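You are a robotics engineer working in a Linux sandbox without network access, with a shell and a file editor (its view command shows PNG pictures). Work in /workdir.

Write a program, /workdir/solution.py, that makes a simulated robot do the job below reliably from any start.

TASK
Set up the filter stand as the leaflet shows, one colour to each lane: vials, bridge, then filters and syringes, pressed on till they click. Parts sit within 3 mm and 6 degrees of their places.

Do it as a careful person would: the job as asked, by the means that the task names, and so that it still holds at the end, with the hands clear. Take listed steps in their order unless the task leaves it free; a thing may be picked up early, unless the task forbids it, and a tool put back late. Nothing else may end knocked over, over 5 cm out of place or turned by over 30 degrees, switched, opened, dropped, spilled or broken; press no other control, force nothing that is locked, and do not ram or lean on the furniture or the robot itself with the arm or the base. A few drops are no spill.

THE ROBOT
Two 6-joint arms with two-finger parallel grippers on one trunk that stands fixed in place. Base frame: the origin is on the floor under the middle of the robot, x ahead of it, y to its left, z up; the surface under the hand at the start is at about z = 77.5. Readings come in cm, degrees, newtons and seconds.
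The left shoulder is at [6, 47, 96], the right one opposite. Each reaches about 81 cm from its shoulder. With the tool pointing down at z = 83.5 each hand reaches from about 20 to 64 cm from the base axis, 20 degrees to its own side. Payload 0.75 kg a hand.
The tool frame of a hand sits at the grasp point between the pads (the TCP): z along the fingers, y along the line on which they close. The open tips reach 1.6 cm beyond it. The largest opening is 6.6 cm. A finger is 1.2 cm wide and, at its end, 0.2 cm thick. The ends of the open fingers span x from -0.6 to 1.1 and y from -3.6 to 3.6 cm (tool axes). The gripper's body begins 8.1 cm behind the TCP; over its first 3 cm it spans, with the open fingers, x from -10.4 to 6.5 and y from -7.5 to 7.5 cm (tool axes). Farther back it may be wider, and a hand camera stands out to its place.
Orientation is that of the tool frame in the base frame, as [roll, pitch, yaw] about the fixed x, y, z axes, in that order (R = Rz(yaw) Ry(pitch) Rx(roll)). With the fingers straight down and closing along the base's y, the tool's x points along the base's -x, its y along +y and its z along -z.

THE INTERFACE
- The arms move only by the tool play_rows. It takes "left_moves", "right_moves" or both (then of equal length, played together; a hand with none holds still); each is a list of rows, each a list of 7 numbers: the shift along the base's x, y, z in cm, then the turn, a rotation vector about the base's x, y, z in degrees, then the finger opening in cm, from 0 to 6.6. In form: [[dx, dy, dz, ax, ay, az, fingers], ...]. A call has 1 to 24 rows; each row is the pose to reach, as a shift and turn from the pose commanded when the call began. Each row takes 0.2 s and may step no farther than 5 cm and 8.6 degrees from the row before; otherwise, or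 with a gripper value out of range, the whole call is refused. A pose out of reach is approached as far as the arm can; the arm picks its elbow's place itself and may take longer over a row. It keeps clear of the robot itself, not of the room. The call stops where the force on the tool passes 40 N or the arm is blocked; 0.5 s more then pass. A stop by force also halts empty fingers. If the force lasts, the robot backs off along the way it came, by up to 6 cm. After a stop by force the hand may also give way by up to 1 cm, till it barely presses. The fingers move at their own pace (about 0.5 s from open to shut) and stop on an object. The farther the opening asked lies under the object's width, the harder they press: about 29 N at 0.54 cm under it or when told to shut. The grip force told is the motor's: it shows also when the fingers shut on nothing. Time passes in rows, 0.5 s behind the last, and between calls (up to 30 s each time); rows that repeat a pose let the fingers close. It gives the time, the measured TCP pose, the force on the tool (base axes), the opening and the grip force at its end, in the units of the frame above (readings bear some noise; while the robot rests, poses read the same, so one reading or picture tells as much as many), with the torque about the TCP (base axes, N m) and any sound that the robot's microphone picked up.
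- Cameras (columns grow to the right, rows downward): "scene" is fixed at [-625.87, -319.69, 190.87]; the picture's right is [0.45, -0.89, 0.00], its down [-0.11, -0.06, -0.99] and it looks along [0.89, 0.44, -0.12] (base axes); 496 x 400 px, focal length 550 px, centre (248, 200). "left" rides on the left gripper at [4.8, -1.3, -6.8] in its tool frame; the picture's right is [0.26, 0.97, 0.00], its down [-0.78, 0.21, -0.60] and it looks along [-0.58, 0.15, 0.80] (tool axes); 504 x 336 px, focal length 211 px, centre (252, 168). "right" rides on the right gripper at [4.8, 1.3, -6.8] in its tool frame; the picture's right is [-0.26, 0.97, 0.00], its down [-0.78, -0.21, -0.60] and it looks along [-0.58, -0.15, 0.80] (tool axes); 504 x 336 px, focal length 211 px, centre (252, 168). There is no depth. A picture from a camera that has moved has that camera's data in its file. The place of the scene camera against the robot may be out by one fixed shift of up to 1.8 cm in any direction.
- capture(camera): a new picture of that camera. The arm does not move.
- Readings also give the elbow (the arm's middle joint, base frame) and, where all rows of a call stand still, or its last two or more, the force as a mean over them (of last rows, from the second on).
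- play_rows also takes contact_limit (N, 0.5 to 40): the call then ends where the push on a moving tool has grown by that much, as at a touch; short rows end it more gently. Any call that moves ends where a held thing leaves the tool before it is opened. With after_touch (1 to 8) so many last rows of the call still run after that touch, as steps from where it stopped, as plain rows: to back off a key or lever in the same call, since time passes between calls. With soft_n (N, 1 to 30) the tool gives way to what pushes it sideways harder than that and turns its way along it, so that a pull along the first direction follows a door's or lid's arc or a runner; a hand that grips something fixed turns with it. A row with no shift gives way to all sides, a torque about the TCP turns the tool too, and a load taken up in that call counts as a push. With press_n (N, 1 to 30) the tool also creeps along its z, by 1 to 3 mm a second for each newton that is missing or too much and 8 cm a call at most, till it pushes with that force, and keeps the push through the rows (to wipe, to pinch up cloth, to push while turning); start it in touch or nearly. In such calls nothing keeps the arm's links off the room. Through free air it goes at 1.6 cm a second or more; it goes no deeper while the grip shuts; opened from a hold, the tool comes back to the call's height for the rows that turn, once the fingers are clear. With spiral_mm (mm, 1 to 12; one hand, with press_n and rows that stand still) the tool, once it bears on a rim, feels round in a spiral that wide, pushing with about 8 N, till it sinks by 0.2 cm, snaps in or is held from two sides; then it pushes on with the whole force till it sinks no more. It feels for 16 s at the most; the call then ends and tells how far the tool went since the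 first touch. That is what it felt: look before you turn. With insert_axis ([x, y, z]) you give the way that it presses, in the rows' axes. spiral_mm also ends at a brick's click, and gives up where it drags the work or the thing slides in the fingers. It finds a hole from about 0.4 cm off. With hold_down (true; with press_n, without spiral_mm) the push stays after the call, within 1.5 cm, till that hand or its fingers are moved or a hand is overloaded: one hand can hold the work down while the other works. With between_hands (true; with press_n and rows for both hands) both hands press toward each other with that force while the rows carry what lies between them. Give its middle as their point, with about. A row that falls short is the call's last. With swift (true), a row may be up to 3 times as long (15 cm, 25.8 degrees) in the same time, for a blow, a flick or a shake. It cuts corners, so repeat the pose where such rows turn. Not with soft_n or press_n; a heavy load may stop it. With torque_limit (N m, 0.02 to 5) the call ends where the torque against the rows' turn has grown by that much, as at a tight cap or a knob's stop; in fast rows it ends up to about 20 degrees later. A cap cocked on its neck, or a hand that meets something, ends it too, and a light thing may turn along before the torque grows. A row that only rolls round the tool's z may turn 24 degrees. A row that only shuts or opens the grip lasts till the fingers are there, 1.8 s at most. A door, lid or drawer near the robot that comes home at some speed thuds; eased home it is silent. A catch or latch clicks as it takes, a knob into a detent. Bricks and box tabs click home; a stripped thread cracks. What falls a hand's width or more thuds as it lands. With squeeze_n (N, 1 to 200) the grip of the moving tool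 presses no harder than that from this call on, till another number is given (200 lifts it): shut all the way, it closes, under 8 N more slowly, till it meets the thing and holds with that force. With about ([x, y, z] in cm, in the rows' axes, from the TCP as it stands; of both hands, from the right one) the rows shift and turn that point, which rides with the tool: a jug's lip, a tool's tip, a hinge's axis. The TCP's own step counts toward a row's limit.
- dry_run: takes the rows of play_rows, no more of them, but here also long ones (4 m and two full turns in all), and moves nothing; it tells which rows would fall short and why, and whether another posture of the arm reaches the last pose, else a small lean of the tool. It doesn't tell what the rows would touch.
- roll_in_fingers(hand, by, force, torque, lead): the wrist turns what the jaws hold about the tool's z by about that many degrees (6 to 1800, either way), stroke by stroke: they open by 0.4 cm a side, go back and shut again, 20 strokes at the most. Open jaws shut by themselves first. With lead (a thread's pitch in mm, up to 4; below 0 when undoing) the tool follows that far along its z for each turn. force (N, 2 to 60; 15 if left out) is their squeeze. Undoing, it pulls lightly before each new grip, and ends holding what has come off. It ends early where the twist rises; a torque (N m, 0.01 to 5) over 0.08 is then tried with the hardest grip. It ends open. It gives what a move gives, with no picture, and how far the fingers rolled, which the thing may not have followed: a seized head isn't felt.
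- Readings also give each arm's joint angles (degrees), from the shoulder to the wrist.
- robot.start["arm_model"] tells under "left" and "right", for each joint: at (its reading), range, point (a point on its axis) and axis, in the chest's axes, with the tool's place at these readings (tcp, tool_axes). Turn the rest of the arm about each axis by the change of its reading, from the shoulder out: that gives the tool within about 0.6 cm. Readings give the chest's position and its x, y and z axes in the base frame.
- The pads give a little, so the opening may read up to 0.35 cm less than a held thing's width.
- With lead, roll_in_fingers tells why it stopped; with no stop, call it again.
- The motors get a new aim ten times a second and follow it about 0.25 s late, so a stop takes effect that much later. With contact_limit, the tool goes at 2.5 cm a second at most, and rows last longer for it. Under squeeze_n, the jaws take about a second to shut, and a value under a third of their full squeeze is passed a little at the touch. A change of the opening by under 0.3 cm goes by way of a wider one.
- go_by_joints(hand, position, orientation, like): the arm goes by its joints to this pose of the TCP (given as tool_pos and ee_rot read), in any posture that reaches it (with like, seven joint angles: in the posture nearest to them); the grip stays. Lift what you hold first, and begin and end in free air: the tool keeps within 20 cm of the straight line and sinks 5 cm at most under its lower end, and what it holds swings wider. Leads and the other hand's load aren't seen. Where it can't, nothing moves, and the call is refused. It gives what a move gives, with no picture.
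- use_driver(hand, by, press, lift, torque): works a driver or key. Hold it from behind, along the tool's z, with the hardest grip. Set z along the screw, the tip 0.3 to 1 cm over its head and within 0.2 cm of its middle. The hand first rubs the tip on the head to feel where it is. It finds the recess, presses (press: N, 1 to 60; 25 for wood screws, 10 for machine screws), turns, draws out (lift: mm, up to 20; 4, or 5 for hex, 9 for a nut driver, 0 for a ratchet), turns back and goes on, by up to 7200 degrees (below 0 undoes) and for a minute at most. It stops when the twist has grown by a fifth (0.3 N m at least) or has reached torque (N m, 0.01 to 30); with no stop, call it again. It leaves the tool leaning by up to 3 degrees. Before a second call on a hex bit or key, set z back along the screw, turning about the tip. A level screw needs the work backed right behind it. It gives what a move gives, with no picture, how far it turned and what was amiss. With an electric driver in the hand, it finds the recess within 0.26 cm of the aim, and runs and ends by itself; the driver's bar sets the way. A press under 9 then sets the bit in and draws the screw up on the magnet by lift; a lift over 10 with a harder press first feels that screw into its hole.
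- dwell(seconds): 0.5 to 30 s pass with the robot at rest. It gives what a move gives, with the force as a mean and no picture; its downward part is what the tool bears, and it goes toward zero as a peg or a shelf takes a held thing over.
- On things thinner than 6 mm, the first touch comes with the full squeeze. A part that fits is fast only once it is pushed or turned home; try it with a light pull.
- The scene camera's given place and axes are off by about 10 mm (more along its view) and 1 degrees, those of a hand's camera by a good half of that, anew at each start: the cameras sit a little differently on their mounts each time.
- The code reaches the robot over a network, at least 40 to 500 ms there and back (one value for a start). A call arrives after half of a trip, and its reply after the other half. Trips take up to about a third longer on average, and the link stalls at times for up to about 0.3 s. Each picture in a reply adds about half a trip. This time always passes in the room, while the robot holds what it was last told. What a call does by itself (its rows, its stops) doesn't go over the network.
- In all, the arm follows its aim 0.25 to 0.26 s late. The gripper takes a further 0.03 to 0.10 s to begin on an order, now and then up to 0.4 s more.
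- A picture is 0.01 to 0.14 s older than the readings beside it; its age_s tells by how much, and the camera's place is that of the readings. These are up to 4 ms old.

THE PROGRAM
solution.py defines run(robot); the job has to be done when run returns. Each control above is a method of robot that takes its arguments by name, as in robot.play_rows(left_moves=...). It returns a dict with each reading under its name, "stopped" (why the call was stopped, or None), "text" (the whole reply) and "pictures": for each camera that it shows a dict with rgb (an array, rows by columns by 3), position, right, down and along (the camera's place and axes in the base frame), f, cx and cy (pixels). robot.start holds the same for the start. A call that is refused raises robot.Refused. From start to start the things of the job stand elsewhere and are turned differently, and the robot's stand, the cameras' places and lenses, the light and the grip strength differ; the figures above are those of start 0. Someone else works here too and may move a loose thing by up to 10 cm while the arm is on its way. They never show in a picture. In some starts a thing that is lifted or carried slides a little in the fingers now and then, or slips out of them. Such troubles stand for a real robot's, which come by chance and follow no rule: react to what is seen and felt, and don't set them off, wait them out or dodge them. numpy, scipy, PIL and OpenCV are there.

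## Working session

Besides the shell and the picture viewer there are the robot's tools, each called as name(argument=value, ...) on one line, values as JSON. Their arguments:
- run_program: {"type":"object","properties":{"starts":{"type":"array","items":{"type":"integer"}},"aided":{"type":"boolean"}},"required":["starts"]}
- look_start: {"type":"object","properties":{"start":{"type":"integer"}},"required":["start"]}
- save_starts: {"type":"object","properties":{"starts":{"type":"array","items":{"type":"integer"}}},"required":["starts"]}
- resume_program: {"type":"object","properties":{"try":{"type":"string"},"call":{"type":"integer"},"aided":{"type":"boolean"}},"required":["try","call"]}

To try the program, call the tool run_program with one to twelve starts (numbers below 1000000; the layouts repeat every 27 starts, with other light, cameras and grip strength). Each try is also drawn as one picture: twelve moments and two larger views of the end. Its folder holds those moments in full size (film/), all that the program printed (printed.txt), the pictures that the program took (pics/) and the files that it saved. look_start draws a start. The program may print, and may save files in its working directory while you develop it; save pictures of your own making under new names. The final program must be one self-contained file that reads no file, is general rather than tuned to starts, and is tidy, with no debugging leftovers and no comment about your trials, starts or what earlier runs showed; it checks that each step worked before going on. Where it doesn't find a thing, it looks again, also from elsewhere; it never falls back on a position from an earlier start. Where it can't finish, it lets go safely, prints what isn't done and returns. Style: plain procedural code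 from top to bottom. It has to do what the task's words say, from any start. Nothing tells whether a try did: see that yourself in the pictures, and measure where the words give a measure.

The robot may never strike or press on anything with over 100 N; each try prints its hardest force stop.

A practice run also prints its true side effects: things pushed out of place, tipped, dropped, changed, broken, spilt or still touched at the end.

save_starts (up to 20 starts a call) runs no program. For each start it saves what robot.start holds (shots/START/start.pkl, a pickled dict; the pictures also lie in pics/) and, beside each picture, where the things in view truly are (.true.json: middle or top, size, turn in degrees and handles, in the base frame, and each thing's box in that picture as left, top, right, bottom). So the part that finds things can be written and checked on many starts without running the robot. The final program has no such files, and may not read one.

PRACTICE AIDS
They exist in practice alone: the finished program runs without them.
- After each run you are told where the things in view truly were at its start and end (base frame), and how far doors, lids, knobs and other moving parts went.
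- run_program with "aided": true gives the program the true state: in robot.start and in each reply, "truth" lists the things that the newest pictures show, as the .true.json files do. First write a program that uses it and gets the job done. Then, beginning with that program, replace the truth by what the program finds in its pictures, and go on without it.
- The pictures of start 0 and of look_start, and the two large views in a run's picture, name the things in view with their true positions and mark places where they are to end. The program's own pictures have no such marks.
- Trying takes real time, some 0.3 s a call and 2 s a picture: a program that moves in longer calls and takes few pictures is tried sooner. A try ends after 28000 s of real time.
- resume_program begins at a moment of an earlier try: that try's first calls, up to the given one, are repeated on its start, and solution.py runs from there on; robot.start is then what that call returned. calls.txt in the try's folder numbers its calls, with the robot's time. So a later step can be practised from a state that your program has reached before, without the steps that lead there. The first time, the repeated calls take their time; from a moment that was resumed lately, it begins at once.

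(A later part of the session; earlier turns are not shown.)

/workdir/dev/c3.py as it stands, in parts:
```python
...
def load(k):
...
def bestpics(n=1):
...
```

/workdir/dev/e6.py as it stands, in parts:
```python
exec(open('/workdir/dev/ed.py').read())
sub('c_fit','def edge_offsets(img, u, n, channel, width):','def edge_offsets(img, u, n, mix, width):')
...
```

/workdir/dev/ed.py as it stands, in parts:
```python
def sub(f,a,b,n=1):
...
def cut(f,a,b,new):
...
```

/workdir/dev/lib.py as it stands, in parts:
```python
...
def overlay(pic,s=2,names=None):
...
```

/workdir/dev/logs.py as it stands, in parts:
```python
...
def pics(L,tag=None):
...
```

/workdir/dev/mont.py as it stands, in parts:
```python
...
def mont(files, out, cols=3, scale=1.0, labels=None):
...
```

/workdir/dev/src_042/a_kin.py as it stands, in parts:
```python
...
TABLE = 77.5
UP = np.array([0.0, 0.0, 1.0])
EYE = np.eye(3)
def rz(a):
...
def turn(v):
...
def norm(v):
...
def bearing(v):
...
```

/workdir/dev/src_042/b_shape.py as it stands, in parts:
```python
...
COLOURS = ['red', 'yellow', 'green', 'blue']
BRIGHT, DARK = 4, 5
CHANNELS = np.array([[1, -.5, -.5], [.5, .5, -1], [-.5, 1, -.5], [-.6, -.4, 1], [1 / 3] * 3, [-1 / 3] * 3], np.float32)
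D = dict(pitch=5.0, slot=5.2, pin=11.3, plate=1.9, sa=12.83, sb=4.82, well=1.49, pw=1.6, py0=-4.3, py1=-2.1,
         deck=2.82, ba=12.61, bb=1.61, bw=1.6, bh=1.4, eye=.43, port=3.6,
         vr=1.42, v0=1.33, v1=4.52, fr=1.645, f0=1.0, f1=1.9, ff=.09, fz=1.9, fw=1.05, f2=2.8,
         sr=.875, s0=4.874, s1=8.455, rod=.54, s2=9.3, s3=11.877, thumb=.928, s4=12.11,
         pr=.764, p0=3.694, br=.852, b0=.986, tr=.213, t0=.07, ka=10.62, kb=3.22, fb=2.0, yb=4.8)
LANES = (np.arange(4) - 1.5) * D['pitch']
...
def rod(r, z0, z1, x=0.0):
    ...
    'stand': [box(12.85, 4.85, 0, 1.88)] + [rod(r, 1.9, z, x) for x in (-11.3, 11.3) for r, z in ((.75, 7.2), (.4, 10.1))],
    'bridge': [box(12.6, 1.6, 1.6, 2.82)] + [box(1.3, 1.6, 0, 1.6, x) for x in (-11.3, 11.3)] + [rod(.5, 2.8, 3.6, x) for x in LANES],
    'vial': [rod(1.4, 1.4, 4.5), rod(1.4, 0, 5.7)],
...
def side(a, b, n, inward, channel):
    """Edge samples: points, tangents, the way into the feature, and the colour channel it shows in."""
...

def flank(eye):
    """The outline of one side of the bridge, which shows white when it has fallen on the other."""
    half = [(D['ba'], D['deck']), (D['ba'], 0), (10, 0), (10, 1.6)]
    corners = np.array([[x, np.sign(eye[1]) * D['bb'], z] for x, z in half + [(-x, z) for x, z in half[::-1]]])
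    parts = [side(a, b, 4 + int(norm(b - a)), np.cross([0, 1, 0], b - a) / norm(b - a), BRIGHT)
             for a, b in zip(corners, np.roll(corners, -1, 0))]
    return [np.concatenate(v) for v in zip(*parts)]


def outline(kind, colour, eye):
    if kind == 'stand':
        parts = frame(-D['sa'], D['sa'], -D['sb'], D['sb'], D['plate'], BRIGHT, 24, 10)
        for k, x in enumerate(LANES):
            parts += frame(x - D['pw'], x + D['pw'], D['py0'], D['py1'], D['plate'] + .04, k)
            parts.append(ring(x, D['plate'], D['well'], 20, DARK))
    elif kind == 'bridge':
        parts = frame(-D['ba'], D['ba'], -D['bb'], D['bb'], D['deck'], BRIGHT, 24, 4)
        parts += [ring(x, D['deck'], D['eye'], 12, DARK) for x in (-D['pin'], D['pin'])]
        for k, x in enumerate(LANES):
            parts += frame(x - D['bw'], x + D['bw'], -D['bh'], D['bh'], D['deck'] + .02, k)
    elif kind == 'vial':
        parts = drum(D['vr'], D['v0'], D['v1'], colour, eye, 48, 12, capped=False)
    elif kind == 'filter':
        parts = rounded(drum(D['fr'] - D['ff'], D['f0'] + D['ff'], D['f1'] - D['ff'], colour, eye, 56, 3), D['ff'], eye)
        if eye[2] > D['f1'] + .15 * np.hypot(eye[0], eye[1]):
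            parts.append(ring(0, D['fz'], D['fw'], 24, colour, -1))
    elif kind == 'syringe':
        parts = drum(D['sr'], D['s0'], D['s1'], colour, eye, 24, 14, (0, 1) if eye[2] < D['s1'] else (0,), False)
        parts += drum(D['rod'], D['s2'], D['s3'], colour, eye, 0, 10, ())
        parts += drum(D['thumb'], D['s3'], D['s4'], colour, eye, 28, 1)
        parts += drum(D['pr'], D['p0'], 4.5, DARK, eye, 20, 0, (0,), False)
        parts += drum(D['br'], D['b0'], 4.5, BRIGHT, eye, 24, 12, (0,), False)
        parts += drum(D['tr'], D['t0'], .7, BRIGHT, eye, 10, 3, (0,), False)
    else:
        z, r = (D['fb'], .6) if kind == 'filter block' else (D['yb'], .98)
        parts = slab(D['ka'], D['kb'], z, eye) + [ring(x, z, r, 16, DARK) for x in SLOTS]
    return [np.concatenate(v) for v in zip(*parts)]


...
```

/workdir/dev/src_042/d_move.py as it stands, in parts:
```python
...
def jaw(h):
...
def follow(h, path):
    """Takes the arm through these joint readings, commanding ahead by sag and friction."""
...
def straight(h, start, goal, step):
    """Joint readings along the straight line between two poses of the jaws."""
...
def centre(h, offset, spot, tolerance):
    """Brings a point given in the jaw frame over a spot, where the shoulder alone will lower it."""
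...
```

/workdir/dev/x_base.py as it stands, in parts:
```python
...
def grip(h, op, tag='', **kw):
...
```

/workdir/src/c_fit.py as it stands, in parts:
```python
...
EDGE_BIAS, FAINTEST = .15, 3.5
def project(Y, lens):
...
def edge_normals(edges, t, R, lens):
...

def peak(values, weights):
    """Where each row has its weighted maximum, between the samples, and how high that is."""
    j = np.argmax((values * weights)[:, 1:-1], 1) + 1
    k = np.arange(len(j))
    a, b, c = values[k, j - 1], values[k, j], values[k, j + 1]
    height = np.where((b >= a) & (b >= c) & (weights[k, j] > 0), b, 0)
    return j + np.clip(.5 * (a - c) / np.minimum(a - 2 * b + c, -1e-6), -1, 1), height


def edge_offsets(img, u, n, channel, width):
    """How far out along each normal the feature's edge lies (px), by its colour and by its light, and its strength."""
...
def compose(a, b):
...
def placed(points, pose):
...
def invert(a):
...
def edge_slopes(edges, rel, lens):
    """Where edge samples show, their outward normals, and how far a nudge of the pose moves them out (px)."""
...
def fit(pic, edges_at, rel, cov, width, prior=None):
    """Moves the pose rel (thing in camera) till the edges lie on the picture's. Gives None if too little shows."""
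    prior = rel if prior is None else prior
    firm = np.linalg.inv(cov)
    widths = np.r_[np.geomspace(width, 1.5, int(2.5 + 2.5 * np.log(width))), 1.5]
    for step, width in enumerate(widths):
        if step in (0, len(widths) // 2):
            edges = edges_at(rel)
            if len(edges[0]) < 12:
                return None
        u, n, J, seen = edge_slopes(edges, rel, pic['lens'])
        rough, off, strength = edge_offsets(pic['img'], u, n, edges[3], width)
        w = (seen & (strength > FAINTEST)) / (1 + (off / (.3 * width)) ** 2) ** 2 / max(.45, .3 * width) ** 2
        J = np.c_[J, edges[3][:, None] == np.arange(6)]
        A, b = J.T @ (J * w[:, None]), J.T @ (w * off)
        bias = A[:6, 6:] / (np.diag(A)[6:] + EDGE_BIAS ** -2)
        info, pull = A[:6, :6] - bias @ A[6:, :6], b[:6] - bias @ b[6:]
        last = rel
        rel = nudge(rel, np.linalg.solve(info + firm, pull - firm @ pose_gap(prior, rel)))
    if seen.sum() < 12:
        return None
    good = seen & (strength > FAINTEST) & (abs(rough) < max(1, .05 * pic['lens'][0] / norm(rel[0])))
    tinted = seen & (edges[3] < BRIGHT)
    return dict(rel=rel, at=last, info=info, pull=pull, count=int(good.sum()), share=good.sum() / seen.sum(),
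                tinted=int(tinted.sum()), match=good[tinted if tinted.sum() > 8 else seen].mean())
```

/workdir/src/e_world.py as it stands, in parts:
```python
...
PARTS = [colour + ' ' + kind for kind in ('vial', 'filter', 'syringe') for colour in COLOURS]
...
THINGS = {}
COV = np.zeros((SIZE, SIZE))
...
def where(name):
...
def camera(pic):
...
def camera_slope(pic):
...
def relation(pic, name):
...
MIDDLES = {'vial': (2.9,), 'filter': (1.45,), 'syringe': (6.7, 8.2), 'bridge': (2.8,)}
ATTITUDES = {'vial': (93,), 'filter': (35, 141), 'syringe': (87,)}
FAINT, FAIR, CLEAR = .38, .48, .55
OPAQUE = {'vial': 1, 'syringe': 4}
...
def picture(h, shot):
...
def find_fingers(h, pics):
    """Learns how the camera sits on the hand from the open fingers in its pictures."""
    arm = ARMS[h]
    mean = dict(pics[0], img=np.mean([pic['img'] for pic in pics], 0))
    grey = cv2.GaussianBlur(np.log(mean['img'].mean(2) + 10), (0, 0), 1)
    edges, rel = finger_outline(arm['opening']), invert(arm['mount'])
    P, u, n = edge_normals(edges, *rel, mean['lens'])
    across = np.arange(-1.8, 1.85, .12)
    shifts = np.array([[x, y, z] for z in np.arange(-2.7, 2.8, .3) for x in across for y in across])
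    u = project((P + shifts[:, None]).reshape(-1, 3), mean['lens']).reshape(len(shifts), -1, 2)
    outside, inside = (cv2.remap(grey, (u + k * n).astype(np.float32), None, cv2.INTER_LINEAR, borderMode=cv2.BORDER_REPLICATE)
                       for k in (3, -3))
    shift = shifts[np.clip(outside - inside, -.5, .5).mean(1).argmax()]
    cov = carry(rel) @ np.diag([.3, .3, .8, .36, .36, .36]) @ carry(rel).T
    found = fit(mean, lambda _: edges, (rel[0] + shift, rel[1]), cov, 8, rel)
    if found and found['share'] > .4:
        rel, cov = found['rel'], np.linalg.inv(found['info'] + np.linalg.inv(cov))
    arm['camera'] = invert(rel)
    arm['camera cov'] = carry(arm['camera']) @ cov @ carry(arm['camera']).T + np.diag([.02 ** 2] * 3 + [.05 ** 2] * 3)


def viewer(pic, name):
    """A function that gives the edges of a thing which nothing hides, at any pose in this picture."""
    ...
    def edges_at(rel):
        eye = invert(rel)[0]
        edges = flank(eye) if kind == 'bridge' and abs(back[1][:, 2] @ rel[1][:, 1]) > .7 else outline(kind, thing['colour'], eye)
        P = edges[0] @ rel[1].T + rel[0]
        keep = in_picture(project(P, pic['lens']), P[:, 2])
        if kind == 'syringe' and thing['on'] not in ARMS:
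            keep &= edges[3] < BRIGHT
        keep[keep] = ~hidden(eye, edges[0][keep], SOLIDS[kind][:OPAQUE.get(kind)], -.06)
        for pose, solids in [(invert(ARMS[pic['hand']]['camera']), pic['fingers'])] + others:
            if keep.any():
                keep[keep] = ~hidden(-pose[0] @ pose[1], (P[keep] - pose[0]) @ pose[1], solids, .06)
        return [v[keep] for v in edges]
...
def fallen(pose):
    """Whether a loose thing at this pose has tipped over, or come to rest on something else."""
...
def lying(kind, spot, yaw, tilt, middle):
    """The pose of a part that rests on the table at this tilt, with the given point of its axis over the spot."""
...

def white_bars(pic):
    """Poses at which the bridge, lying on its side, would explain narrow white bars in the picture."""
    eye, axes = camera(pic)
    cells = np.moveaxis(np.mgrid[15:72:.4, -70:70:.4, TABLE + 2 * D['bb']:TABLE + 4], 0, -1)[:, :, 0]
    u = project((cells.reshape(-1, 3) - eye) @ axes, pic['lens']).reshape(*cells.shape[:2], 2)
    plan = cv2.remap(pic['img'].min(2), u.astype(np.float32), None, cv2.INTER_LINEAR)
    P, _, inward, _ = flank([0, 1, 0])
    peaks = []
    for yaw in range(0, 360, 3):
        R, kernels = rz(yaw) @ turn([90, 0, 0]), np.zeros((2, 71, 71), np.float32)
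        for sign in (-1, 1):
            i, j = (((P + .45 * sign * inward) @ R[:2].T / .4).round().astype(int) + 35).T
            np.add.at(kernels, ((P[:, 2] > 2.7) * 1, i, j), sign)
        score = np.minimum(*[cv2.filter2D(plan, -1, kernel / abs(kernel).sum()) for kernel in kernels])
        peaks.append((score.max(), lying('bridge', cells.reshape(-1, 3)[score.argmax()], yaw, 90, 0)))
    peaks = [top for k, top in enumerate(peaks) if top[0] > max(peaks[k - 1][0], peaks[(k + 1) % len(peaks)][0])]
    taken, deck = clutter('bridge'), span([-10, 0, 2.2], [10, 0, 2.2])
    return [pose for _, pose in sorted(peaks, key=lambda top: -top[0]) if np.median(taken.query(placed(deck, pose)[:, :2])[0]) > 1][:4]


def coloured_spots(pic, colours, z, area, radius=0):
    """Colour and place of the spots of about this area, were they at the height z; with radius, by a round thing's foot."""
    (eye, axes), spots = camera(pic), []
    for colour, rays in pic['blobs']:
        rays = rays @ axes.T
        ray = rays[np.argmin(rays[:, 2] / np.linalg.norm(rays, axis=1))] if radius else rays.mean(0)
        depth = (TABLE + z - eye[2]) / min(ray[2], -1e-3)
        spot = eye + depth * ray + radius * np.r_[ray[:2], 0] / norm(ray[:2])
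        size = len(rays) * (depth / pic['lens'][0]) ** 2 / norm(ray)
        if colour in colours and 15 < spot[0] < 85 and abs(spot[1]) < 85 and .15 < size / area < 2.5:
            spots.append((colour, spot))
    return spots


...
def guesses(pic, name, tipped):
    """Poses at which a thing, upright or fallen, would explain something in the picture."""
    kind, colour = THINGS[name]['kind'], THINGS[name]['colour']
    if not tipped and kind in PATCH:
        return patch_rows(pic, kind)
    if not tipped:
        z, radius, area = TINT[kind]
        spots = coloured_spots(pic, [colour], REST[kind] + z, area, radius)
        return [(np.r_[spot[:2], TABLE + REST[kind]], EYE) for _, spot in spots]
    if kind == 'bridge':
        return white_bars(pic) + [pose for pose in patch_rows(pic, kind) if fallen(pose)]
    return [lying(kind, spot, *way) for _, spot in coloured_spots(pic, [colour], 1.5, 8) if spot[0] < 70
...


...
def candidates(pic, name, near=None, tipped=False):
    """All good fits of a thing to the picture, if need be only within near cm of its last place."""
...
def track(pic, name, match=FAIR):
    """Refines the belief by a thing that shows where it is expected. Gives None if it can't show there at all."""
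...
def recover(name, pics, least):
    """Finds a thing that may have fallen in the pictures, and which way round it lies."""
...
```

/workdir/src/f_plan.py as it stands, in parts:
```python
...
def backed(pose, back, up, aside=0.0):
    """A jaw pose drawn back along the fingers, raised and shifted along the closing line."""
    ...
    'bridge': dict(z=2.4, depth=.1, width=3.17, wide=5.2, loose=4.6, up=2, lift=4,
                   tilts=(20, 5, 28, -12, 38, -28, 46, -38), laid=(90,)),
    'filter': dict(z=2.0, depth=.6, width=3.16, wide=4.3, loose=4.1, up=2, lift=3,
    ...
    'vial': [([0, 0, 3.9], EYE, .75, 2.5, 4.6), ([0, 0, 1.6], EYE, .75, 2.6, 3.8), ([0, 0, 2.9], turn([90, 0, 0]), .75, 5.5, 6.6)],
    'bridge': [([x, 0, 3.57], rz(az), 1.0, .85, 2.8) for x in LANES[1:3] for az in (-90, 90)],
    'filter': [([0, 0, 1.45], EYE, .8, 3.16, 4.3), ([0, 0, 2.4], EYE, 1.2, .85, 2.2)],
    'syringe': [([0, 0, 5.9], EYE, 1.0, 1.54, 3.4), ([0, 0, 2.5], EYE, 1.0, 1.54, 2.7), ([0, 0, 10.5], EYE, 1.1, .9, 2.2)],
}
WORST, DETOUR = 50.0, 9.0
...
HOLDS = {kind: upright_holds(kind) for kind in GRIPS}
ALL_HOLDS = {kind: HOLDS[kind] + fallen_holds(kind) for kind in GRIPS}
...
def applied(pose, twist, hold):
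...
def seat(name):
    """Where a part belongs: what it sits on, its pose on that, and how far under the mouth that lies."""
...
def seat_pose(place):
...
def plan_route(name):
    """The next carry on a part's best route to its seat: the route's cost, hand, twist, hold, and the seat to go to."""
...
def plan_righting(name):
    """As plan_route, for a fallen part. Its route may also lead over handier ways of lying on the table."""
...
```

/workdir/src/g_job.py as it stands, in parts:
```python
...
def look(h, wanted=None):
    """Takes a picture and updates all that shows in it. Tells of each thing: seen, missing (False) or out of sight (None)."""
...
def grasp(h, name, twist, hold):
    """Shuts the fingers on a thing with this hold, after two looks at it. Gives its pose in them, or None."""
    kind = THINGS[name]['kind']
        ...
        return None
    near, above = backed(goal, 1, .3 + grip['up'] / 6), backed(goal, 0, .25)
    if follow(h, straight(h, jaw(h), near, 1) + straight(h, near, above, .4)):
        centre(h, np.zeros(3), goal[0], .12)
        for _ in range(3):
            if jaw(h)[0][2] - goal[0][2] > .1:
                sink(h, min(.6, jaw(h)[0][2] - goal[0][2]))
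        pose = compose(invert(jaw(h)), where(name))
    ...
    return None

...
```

View /workdir/view/a.png

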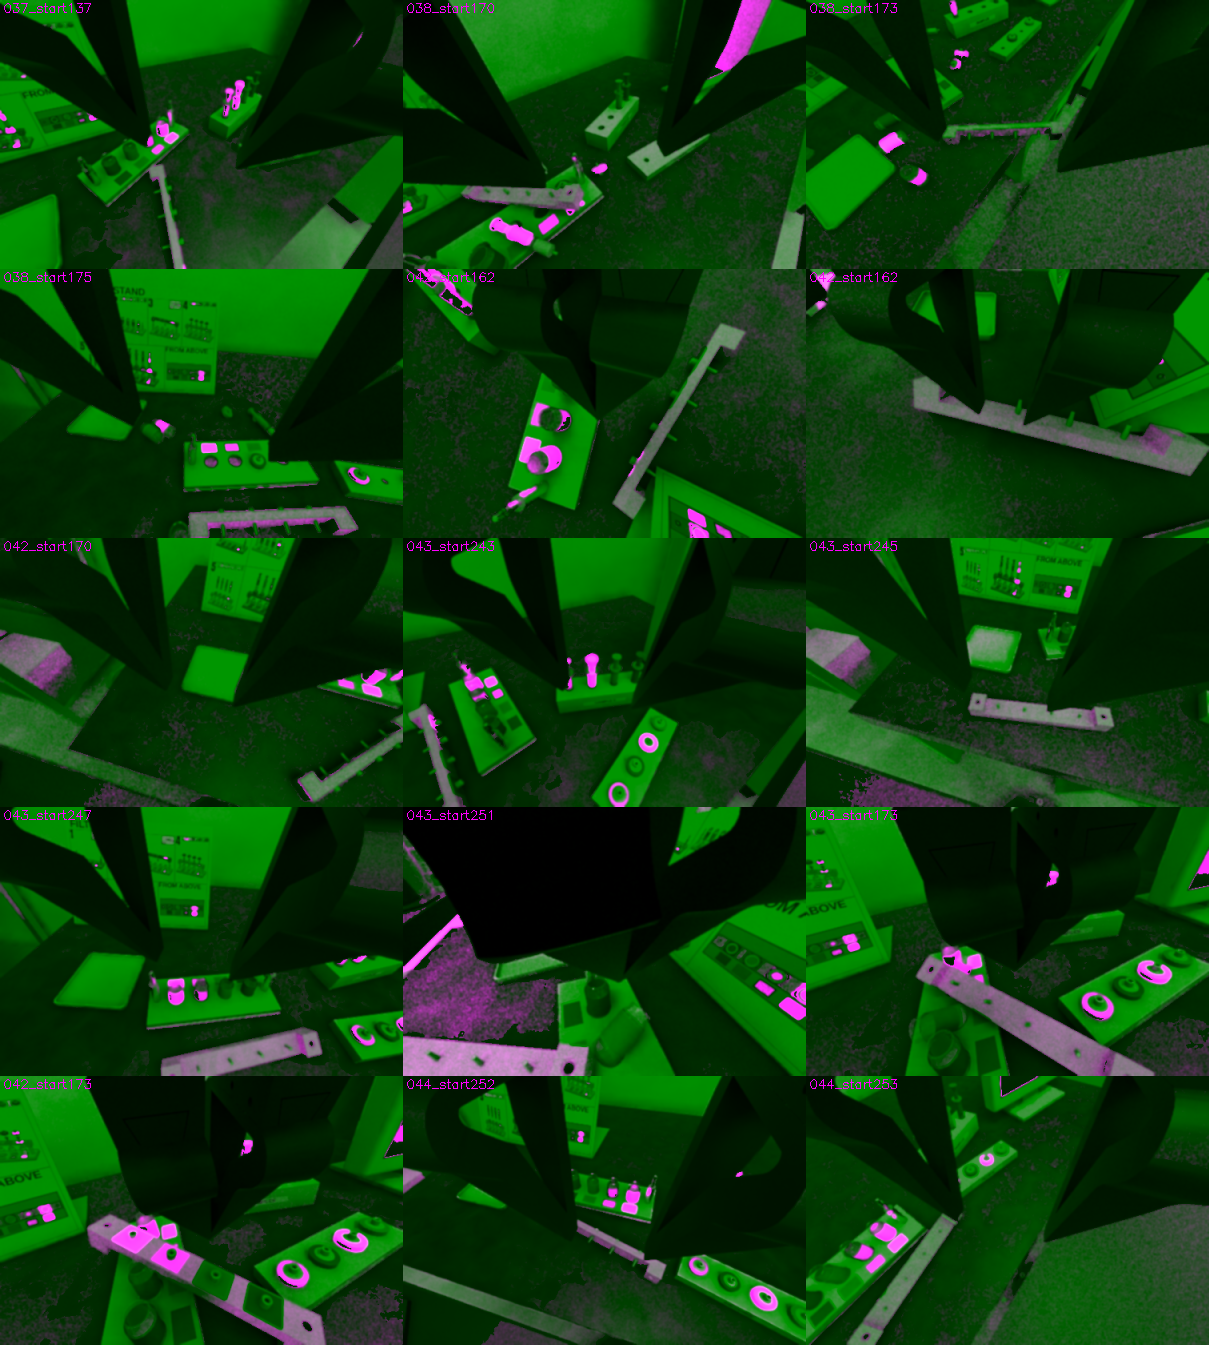

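```bash
cd /workdir && cp -r src dev/src_044 && cat dev/ed.py && python3 - <<'E'
exec(open('/workdir/dev/ed.py').read())
sub('b_shape',"BRIGHT, DARK = 4, 5","BRIGHT, DARK, SLATE = 4, 5, 6")
sub('b_shape',"[1 / 3] * 3, [-1 / 3] * 3], np.float32)","[1 / 3] * 3, [-1 / 3] * 3, [-.94, 0, 1]], np.float32)")
cut('b_shape',"def flank(eye):","def outline(",'''def silhouette(eye):
    """The outline of the bridge's blue-grey body, which is all that shows of it when it has tipped over."""
    half = [(D['ba'], D['deck']), (D['ba'], 0), (10, 0), (10, 1.6)]
    corners = np.array([[x, 0, z] for x, z in half + [(-x, z) for x, z in half[::-1]]])
    ends = np.roll(corners, -1, 0)
    faces = [np.cross(b - a, EYE[1]) / norm(b - a) for a, b in zip(corners, ends)]
    edges = [(a + D['bb'] * y, b + D['bb'] * y, n, y) for a, b, n in zip(corners, ends, faces) for y in (-EYE[1], EYE[1])]
    edges += [(corners[k] - D['bb'] * EYE[1], corners[k] + D['bb'] * EYE[1], faces[k - 1], faces[k]) for k in (0, 1, 2, 5, 6, 7)]
    parts = [side(a, b, 4 + int(norm(b - a)), -n if (eye - a) @ m > 0 else -m, SLATE)
             for a, b, n, m in edges if ((eye - a) @ n > 0) != ((eye - a) @ m > 0)]
    return [np.concatenate(v) for v in zip(*parts)]


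''')
sub('c_fit',"edges[3][:, None] == np.arange(6)]","edges[3][:, None] == np.arange(len(CHANNELS))]")
sub('e_world',"flank(eye) if kind == 'bridge' and abs(back[1][:, 2] @ rel[1][:, 1]) > .7 else","silhouette(eye) if kind == 'bridge' and back[1][:, 2] @ rel[1][:, 2] < .7 else")
cut('e_world',"def white_bars(pic):","def coloured_spots(",'''def slate_bars(pic, slate):
    """Place and bearing of the two clearest narrow bars in this map of the picture."""
    eye, axes = camera(pic)
    cells = np.moveaxis(np.mgrid[15:72:.4, -70:70:.4, TABLE + 2:TABLE + 3], 0, -1)[:, :, 0]
    u = project((cells.reshape(-1, 3) - eye) @ axes, pic['lens']).reshape(*cells.shape[:2], 2)
    plan, peaks = cv2.remap(slate, u.astype(np.float32), None, cv2.INTER_LINEAR), []
    for yaw in range(0, 180, 3):
        along, across = np.tensordot(rz(-yaw)[:2, :2], np.mgrid[-35:36, -35:36] * .4, 1)
        strips = [(abs(along) < 12.6) & (abs(across - offset) < .7) for offset in (0, -3.2, 3.2)]
        middle, *beside = [cv2.filter2D(plan, -1, strip / strip.sum()) for strip in strips]
        score = middle - np.maximum(*beside)
        peaks.append((score.max(), cells.reshape(-1, 3)[score.argmax()], yaw))
    peaks = [top for k, top in enumerate(peaks) if top[0] > max(3, peaks[k - 1][0], peaks[(k + 1) % len(peaks)][0])]
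    return [top[1:] for top in sorted(peaks, key=lambda top: -top[0])[:2]]


def tipped_bridges(pic):
    """Poses at which the bridge, on its side or on its back, would explain a blue-grey bar in the picture."""
    img, back, out = cv2.GaussianBlur(pic['img'], (0, 0), 1), invert(camera(pic)), []
    slate = np.clip(img @ CHANNELS[SLATE], 0, 24) * (img[..., 0] > .75 * img[..., 2])
    shifts = np.array([[x, y, 0] for x in np.arange(-9, 9.1, .5) for y in np.arange(-1.5, 1.6, .3)])
    for (spot, yaw), tilt in itertools.product(slate_bars(pic, slate), ATTITUDES['bridge']):
        options = []
        for angle in yaw + np.arange(-3, 3.1, 1.5):
            pose = lying('bridge', spot, angle, tilt, 2)
            rel, steps = compose(back, pose), shifts @ rz(angle).T
            P, _, n = edge_normals(silhouette(invert(rel)[0]), *rel, pic['lens'])
            u = project((P + (steps @ back[1].T)[:, None]).reshape(-1, 3), pic['lens']).reshape(len(steps), -1, 2)
            contrast = step_across(slate, u, -n * .4 * pic['lens'][0] / norm(rel[0])).clip(0).sum(1)
            options.append((contrast.max(), (pose[0] + steps[contrast.argmax()], pose[1])))
        out.append(max(options, key=lambda option: option[0])[1])
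    return out


''')
sub('e_world',"white_bars(pic) +","tipped_bridges(pic) +")
sub('e_world',"'syringe': (87,)}\nFAINT","'syringe': (87,), 'bridge': (-144, -90, 90, 144, 180)}\nFAINT")
sub('e_world','''    outside, inside = (cv2.remap(grey, (u + k * n).astype(np.float32), None, cv2.INTER_LINEAR, borderMode=cv2.BORDER_REPLICATE)
                       for k in (3, -3))
    shift = shifts[np.clip(outside - inside, -.5, .5).mean(1).argmax()]''','''    shift = shifts[np.clip(step_across(grey, u, 3 * n), -.5, .5).mean(1).argmax()]''')
sub('c_fit',"def peak(",'''def step_across(plane, u, n):
    """By how much a one-channel picture is higher at u + n than at u - n."""
    ahead, behind = (cv2.remap(plane, at.astype(np.float32), None, cv2.INTER_LINEAR, borderMode=cv2.BORDER_REPLICATE)
                     for at in (u + n, u - n))
    return ahead - behind


def peak(''')
E
cat > dev/c4.py <<'E'
exec(open('/workdir/dev/c3.py').read())
ims=[];lab=[]
ks=list(map(int,sys.argv[2:])) or range(len(F))
for k in ks:
    load(k); t=time.time(); pics=pics[:14]
    print(k,tag,T['centre'],T['yaw'],T['tilt'])
    def d(p): return '%s yaw %.0f roll %.0f pitch %.0f'%((p[0]+1.8*p[1][:,2]).round(1),bearing(p[1][:,0]),np.degrees(np.arctan2(p[1][2,1],p[1][2,2])),np.degrees(np.arcsin(p[1][2,0])))
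    if sys.argv[1]=='v':
      for i,pic in enumerate(pics):
        for f in candidates(pic,'bridge',None,True): print('    ',i,d(f['pose']),'m %.2f n %d score %.0f'%(f['match'],f['count'],f['score']))
    if recover('bridge',pics,45):
        print('   ->',d(where('bridge')),np.sqrt(np.diag(COV)[THINGS['bridge']['states']]),'%.0fs'%(time.time()-t))
        ims.append(overlay(bestpics()[0],1,['bridge'])); lab.append(tag)
    else: print('   not found')
if ims: mont(ims,'/workdir/view/a.png',3,1,lab)
E
python3 dev/c4.py q
```

```text
def sub(f,a,b,n=1):
    f='/workdir/src/'+f+'.py' if '/' not in f else f
    s=open(f).read(); assert s.count(a)>=1,(f,a); open(f,'w').write(s.replace(a,b) if n==0 else s.replace(a,b,n))
def cut(f,a,b,new):
    f='/workdir/src/'+f+'.py' if '/' not in f else f
    s=open(f).read(); i=s.index(a); j=s.index(b,i) if b else len(s); open(f,'w').write(s[:i]+new+s[j:])
0 037_start137 [38.0, 4.0, 79.1] 165.0 90
   not found
1 038_start170 [55.2, -9.7, 80.8] -146.0 169
   not found
2 038_start173 [28.7, 1.1, 79.1] 37.0 90
   not found
3 038_start175 [40.9, -0.1, 79.1] 96.0 90
   not found
4 042_start162 [55.6, 29.4, 79.2] -9.0 96
   -> [55.2 29.8 79.2] yaw 171 roll -97 pitch 0 [0.32 0.07 0.21 0.28 0.39 0.22] 7s
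5 042_start162 [55.9, 30.3, 79.2] -16.0 144
   -> [55.5 30.6 79.3] yaw 165 roll -144 pitch -0 [0.33 0.17 0.13 0.18 0.25 0.34] 7s
6 042_start170 [32.0, -10.0, 79.1] 129.0 90
   not found
7 043_start243 [53.0, 24.1, 79.1] 13.0 90
   not found
8 043_start245 [33.5, 12.4, 79.3] 97.0 180
   -> [33.3 12.5 79.3] yaw 97 roll 180 pitch 0 [0.19 0.28 0.05 0.36 0.21 0.35] 13s
9 043_start247 [40.3, 3.0, 79.2] 105.0 144
   -> [40.1  3.5 79.3] yaw 105 roll 144 pitch -0 [0.19 0.2  0.14 0.34 0.24 0.28] 13s
10 043_start251 [37.1, -2.5, 79.8] 154.0 176
   -> [36.9 -2.7 79.7] yaw 153 roll 178 pitch -4 [0.2  0.18 0.1  0.48 0.34 0.32] 13s
11 043_start173 [49.5, -12.3, 80.9] 34.0 149
   -> [ 49.9 -13.1  79.4] yaw 32 roll 149 pitch 4 [0.2  0.18 0.14 0.48 0.37 0.3 ] 13s
12 042_start173 [49.9, -11.1, 82.8] 40.0 17
   -> [ 50.  -11.4  82.8] yaw 40 roll 7 pitch 16 [0.19 0.2  0.07 0.25 0.1  0.31] 14s
13 044_start252 [34.8, 19.2, 79.1] 75.0 90
   -> [34.9 19.3 79.1] yaw 75 roll 88 pitch 1 [0.19 0.11 0.24 0.42 0.41 0.37] 6s
14 044_start253 [36.0, 20.1, 79.2] -82.0 144
   -> [35.4 20.4 79.3] yaw 99 roll 145 pitch 0 [0.19 0.2  0.15 0.36 0.38 0.3 ] 12s
```

```bash
cd /workdir && cat > dev/c5.py <<'E'
exec(open('/workdir/dev/c3.py').read())
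ims=[];lab=[]
for k in map(int,sys.argv[1:]):
  load(k); print(k,tag,T['centre'],T['yaw'],T['tilt'])
  def d(p): return '%s yaw %.0f roll %.0f pitch %.0f'%((p[0]+1.8*p[1][:,2]).round(1),bearing(p[1][:,0]),np.degrees(np.arctan2(p[1][2,1],p[1][2,2])),np.degrees(np.arcsin(p[1][2,0])))
  for pic in bestpics(2):
    old=convincing; convincing=lambda f,m=0: f is not None and f['count']>30
    fs=candidates(pic,'bridge',None,True); convincing=old
    import types
    res=[]
    view,H,edges_at=camera(pic),camera_slope(pic),viewer(pic,'bridge')
    for f in sorted(fs,key=lambda f:-f['score'])[:3]: print('    ',d(f['pose']),'m %.2f n %d score %.0f'%(f['match'],f['count'],f['score']))
    if fs:
        f=max(fs,key=lambda f:f['score']); e=edges_at(f['rel']); u,n,J,seen=edge_slopes(e,f['rel'],pic['lens']); ro,off,st=edge_offsets(pic['img'],u,n,e[3],1.5)
        im=cv2.resize(cv2.cvtColor(pic['img'].clip(0,255).astype(np.uint8),cv2.COLOR_RGB2BGR),None,fx=2,fy=2,interpolation=cv2.INTER_CUBIC)
        for p,r,s in zip(u,ro,st): cv2.circle(im,(int(2*p[0]+1),int(2*p[1]+1)),2,(0,0,255) if s<FAINTEST else (0,255,255) if abs(r)>1 else (0,255,0),-1)
        c=(2*u.mean(0)).astype(int); x=np.clip(c[0]-250,0,508); y=np.clip(c[1]-150,0,372); ims.append(im[y:y+300,x:x+500]); lab.append(tag)
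mont(ims,'/workdir/view/a.png',3,1,lab)
E
python3 dev/c5.py 0 1 2 3 6 7
```

```text
0 037_start137 [38.0, 4.0, 79.1] 165.0 90
     [38.1  4.2 79.2] yaw 165 roll -92 pitch -1 m 0.54 n 37 score 3
1 038_start170 [55.2, -9.7, 80.8] -146.0 169
     [57.8 -9.  79.9] yaw 39 roll -153 pitch 1 m 0.62 n 35 score 5
     [ 58.7 -10.   76.6] yaw 35 roll -177 pitch -6 m 0.96 n 52 score 45
     [ 55.7 -11.   78.4] yaw 37 roll 154 pitch 1 m 0.56 n 41 score 4
     [53.9 -5.8 87. ] yaw -169 roll 3 pitch 3 m 0.03 n 39 score 0
2 038_start173 [28.7, 1.1, 79.1] 37.0 90
     [ 47.7 -17.6  80.8] yaw 50 roll 6 pitch -5 m 0.30 n 45 score 0
     [28.9  1.2 78.7] yaw 37 roll 98 pitch 0 m 0.74 n 63 score 19
     [29.6  0.6 78.8] yaw 37 roll -81 pitch -1 m 0.60 n 54 score 7
3 038_start175 [40.9, -0.1, 79.1] 96.0 90
     [49.4 -6.7 84.5] yaw -74 roll -9 pitch 4 m 0.17 n 35 score 0
6 042_start170 [32.0, -10.0, 79.1] 129.0 90
     [ 31.7 -12.3  78.6] yaw 129 roll 100 pitch -0 m 0.61 n 37 score 5
     [ 30.8 -11.5  78.4] yaw 129 roll 104 pitch -0 m 0.52 n 41 score 3
7 043_start243 [53.0, 24.1, 79.1] 13.0 90
     [52.8 24.4 79. ] yaw 13 roll 91 pitch 0 m 0.43 n 46 score 2
```

View /workdir/view/a.png

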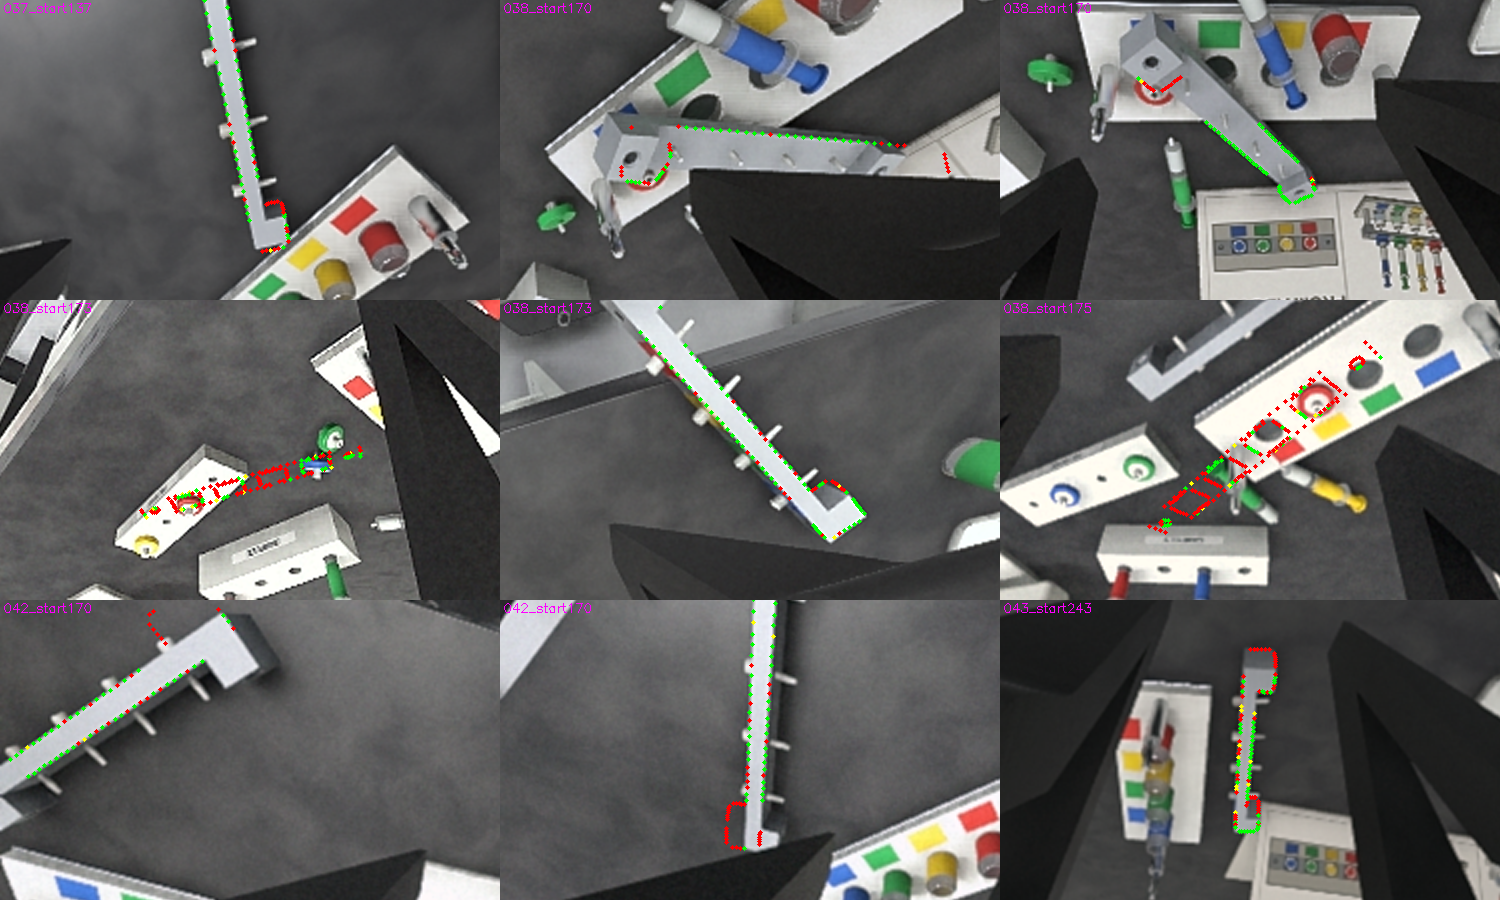

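```bash
cd /workdir && python3 - <<'E'
exec(open('/workdir/dev/ed.py').read())
sub('b_shape','''def silhouette(eye):
    """The outline of the bridge's blue-grey body, which is all that shows of it when it has tipped over."""''','''def silhouette(eye, up):
    """The outline of the bridge's lit, blue-grey faces, which are all that shows of it when it has tipped over."""''')
sub('b_shape','''    parts = [side(a, b, 4 + int(norm(b - a)), -n if (eye - a) @ m > 0 else -m, SLATE)
             for a, b, n, m in edges if ((eye - a) @ n > 0) != ((eye - a) @ m > 0)]
''','''    parts = [side(EYE[0], -EYE[0], 0, UP, SLATE)]
    for a, b, *normals in edges:
        dark = [n for n in normals if (eye - a) @ n < 0 or up @ n < .35]
        if len(dark) == 1:
            parts.append(side(a, b, 4 + int(norm(b - a)), -dark[0], SLATE))
''')
sub('e_world',"silhouette(eye) if kind == 'bridge' and back[1][:, 2] @ rel[1][:, 2] < .7 else","silhouette(eye, up) if kind == 'bridge' and up[2] < .7 else")
sub('e_world',"        eye = invert(rel)[0]\n        edges =","        eye, up = invert(rel)[0], back[1][:, 2] @ rel[1]\n        edges =")
sub('e_world',"silhouette(invert(rel)[0])","silhouette(invert(rel)[0], pose[1][2])")
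sub('e_world',"np.clip(img @ CHANNELS[SLATE], 0, 24)","np.clip(img[..., 2] - .94 * img[..., 0], 0, 24)")
sub('dev/c4.py'.replace('dev','/workdir/dev'),"ims=[];lab=[]","ims=[];lab=[]; CHANNELS[SLATE][0]=-float(os.environ.get('K',-CHANNELS[SLATE][0]))")
E
(K=.88 python3 dev/c4.py q > /tmp/k1.txt &  K=.7 python3 dev/c4.py q > /tmp/k2.txt; wait); paste <(cut -c1-60 /tmp/k1.txt) <(grep -v start /tmp/k2.txt | sed 's/^/\n/' | cut -c1-60) | column -t -s$'\t'
```

```text
bash: column: command not found
```

```bash
cd /workdir && paste <(cut -c1-52 /tmp/k1.txt| paste - -) <(cut -c1-52 /tmp/k2.txt | grep -v start)
```

```text
0 037_start137 [38.0, 4.0, 79.1] 165.0 90	   -> [37.8  4.2 79.2] yaw 165 roll -90 pitch -0 [0.	   -> [37.8  4.2 79.1] yaw 165 roll -90 pitch -0 [0.
1 038_start170 [55.2, -9.7, 80.8] -146.0 169	   -> [ 54.9 -10.2  80.8] yaw 33 roll 180 pitch -11 	   -> [ 54.9 -10.2  80.8] yaw 33 roll 180 pitch -11 
2 038_start173 [28.7, 1.1, 79.1] 37.0 90	   -> [29.   0.9 78.9] yaw 37 roll 90 pitch 0 [0.26 	   -> [29.   0.9 78.9] yaw 37 roll 90 pitch 0 [0.26 
3 038_start175 [40.9, -0.1, 79.1] 96.0 90	   -> [41.1 -0.2 79.1] yaw 96 roll 89 pitch 0 [0.2  	   -> [41.1 -0.2 79.1] yaw 96 roll 90 pitch 0 [0.2  
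4 042_start162 [55.6, 29.4, 79.2] -9.0 96	   -> [55.1 29.8 79.2] yaw 171 roll -96 pitch 0 [0.3	   -> [55.1 29.8 79.2] yaw 171 roll -96 pitch 0 [0.3
5 042_start162 [55.9, 30.3, 79.2] -16.0 144	   -> [55.5 30.6 79.3] yaw 165 roll -144 pitch -0 [0	   -> [55.5 30.6 79.3] yaw 165 roll -144 pitch -0 [0
6 042_start170 [32.0, -10.0, 79.1] 129.0 90	   -> [ 31.5 -10.   79.2] yaw 129 roll -90 pitch 0 [	   -> [ 31.5 -10.   79.2] yaw 129 roll -90 pitch 0 [
7 043_start243 [53.0, 24.1, 79.1] 13.0 90	   not found	   -> [52.6 24.3 79.1] yaw 13 roll 90 pitch -0 [0.27
8 043_start245 [33.5, 12.4, 79.3] 97.0 180	   -> [33.3 12.5 79.3] yaw 97 roll -180 pitch 0 [0.1	   -> [33.3 12.5 79.3] yaw 97 roll -180 pitch 0 [0.1
9 043_start247 [40.3, 3.0, 79.2] 105.0 144	   -> [40.1  3.5 79.2] yaw 105 roll 144 pitch -0 [0.	   -> [40.1  3.5 79.2] yaw 105 roll 144 pitch -0 [0.
10 043_start251 [37.1, -2.5, 79.8] 154.0 176	   -> [36.8 -2.7 79.8] yaw 153 roll 179 pitch -3 [0.	   -> [36.8 -2.7 79.8] yaw 153 roll 179 pitch -3 [0.
11 043_start173 [49.5, -12.3, 80.9] 34.0 149	   -> [ 49.5 -12.6  80.9] yaw 34 roll 150 pitch 8 [0	   -> [ 49.5 -12.6  80.9] yaw 34 roll 149 pitch 8 [0
12 042_start173 [49.9, -11.1, 82.8] 40.0 17	   -> [ 50.  -11.4  82.8] yaw 40 roll 7 pitch 16 [0.	   -> [ 50.  -11.4  82.8] yaw 40 roll 7 pitch 16 [0.
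13 044_start252 [34.8, 19.2, 79.1] 75.0 90	   -> [34.9 19.3 79.1] yaw 75 roll 90 pitch 0 [0.2  	   -> [34.9 19.3 79.1] yaw 75 roll 90 pitch 0 [0.2  
14 044_start253 [36.0, 20.1, 79.2] -82.0 144	   -> [35.5 20.4 79.2] yaw 99 roll 145 pitch 0 [0.19	   -> [35.5 20.4 79.2] yaw 99 roll 145 pitch 0 [0.19
```

```bash
cd /workdir && sed -i 's/\[-.94, 0, 1\]\]/[-.7, 0, 1]]/' src/b_shape.py && cat > dev/c6.py <<'E'
exec(open('/workdir/dev/c3.py').read())
ims=[]
for k in (5,4):
    load(k); recover('bridge',pics,45); p=bestpics()[0]; track(p,'bridge'); rel=relation(p,'bridge')[0]; s=4
    im=cv2.resize(cv2.cvtColor(p['img'].clip(0,255).astype(np.uint8),cv2.COLOR_RGB2BGR),None,fx=s,fy=s,interpolation=cv2.INTER_CUBIC)
    P=np.array([[x+d,0,z] for x in LANES for d in (-.2,.2) for z in (0,.4,.8,1.2,1.6)]+[[x+d,0,z] for x in LANES for d in (-.5,.5) for z in (2.82,3.6)])
    u=project(placed(P,rel),p['lens'])
    for q in u: cv2.circle(im,tuple(((q+.5)*s).astype(int)),2,(0,0,255),-1)
    c=((u.mean(0))*s).astype(int); x=np.clip(c[0]-350,0,504*s-700); y=np.clip(c[1]-300,0,336*s-600); ims.append(im[y:y+600,x:x+700])
mont(ims,'/workdir/view/a.png',2,1)
E
python3 dev/c6.py
```

```text
(no output)
```

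View /workdir/view/a.png

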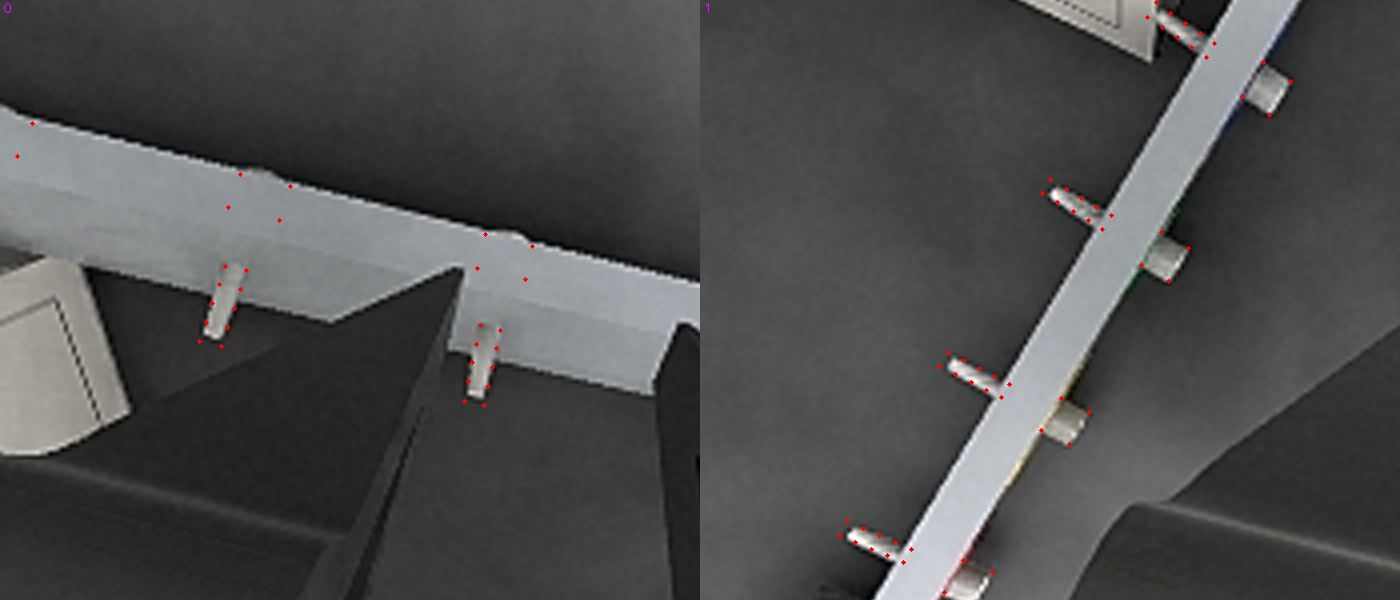

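```bash
cd /workdir && python3 - <<'E'
exec(open('/workdir/dev/ed.py').read())
sub('g_job','''    near, above = backed(goal, 1, .3 + grip['up'] / 6), backed(goal, 0, .25)
    if follow(h, straight(h, jaw(h), near, 1) + straight(h, near, above, .4)):
        centre(''','''    near, above = backed(goal, 1, .3 + grip['up'] / 6), backed(goal, 0, .25)
    arrived = follow(h, straight(h, jaw(h), near, 1) + straight(h, near, above, .4))
    look(h, name)
    goal = applied(where(name), twist, hold['pose'])
    if arrived and norm(jaw(h)[0] - backed(goal, 0, .25)[0]) < 1.1:
        centre(''')
sub('g_job',"after two looks at it.","after three looks at it.")
sub('b_shape',"+ [rod(.5, 2.8, 3.6, x) for x in LANES],","\n    + [rod(r, *ends, x) for x in LANES for r, ends in ((.5, (2.8, 3.6)), (.17, (.05, 1.6)))],")
sub('f_plan',"laid=(90,)),","laid=(90, -90, 180)),")
sub('f_plan',"""    'bridge': [([x, 0, 3.57], rz(az), 1.0, .85, 2.8) for x in LANES[1:3] for az in (-90, 90)],""",
"""    'bridge': [([x, 0, 3.57], rz(az), 1.0, .85, 2.8) for x in LANES[1:3] for az in (-90, 90)]
    + [([x, 0, .55], rz(az), .75, 2.55, 4.0) for x in (-11.3, 11.3) for az in (-90, 90)]
    + [([x, 0, 2.2], turn([roll, 0, 0]), .8, 1.15, 3.0) for x in (0, -5, 5) for roll in (-90, 90)]
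    + [([x, 0, 1.9], rz(az), .7, 3.17, 5.0) for x in (0, -5, 5) for az in (0, 180)],""")
E
cat > dev/c7.py <<'E'
exec(open('/workdir/dev/c3.py').read())
print(len(HOLDS['bridge']),len(ALL_HOLDS['bridge']))
def d(p): return '%s yaw %.0f roll %.0f pitch %.0f'%((p[0]+1.8*p[1][:,2]).round(1),bearing(p[1][:,0]),np.degrees(np.arctan2(p[1][2,1],p[1][2,2])),np.degrees(np.arcsin(p[1][2,0])))
for k in list(map(int,sys.argv[1:])) or range(len(F)):
    load(k); n='bridge'
    if not recover(n,pics[:14],45): print(k,'not found'); continue
    print(k,tag,d(where(n)))
    if '038' in tag:
        for m in PARTS[:4]: THINGS[m].update(on='stand',pose=seat(m)[1])
    for leg in range(5):
        t=time.time(); cost,h,tw,j,pl=plan_righting(n) if fallen(where(n)) else plan_route(n)
        if not h: print('   NO PLAN %.0fs'%(time.time()-t)); break
        g=seat_pose(pl); H=ALL_HOLDS[n][j]; A=applied(where(n),tw,H['pose']); B=compose(g,H['pose'])
        print('   %.0f %s w%.2f x%.0f tilts %.0f %.0f ->'%(cost,h,H['width'],H['pose'][0][0],*[np.degrees(np.arccos(-v[1][2,2])) for v in (A,B)]),pl[0],d(g),'%.0fs'%(time.time()-t),flush=True)
        if pl[0]: break
        THINGS[n]['pose']=g
E
(timeout 560 python3 dev/c7.py 13 8 9 14 > /tmp/k1.txt 2>&1 & timeout 560 python3 dev/c7.py 5 10 11 12 > /tmp/k2.txt 2>&1; wait); cat /tmp/k1.txt /tmp/k2.txt
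```

```text
94 464
13 044_start252 [34.9 19.3 79.1] yaw 75 roll 90 pitch 0
   NO PLAN 16s
8 043_start245 [33.3 12.5 79.3] yaw 97 roll -180 pitch 0
   31 left w2.55 x11 tilts 55 35 -> None [37.1 -3.5 79.1] yaw 60 roll 90 pitch 0 163s
   18 right w0.85 x-2 tilts 45 45 -> None [ 30.  -12.   79.3] yaw -90 roll 0 pitch 0 168s
   3 left w3.17 x-3 tilts 28 28 -> stand [57.6  2.2 86.4] yaw -68 roll 0 pitch 0 0s
9 043_start247 [40.1  3.5 79.2] yaw 105 roll 144 pitch -0
   29 left w2.55 x11 tilts 19 35 -> None [41.1 36.5 79.1] yaw 60 roll 90 pitch 0 111s
94 464
5 042_start162 [55.5 30.6 79.3] yaw 165 roll -144 pitch -0
   26 left w2.55 x11 tilts 39 15 -> None [41.  28.  79.1] yaw -90 roll -90 pitch 0 23s
   17 left w0.85 x-2 tilts 35 55 -> None [38.  16.  79.3] yaw -60 roll 0 pitch 0 24s
   1 left w3.17 x0 tilts 20 20 -> stand [59.1 15.9 86.4] yaw 10 roll 0 pitch 0 0s
10 043_start251 [36.8 -2.7 79.8] yaw 153 roll 179 pitch -3
   27 left w2.55 x11 tilts 44 45 -> None [42.5 32.9 79.1] yaw -30 roll 90 pitch 0 101s
   16 left w0.85 x-2 tilts 45 45 -> None [34.   4.  79.3] yaw -60 roll 0 pitch 0 93s
   0 right w3.17 x-0 tilts 20 20 -> stand [50.3 -9.  86.4] yaw -95 roll 0 pitch -0 0s
11 043_start173 [ 49.5 -12.6  80.9] yaw 34 roll 149 pitch 8
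   34 right w2.55 x-11 tilts 35 25 -> None [29.  20.  79.1] yaw 90 roll 90 pitch 0 87s
   21 left w0.85 x-2 tilts 35 55 -> None [34.  12.  79.3] yaw 120 roll 0 pitch 0 89s
   5 right w3.17 x-6 tilts 28 28 -> stand [55.2 -7.2 86.4] yaw -11 roll 0 pitch 0 0s
12 042_start173 [ 50.  -11.4  82.8] yaw 40 roll 7 pitch 16
   7 right w3.17 x-3 tilts 36 20 -> stand [55.3 -7.1 86.4] yaw -10 roll 0 pitch 0 74s
```

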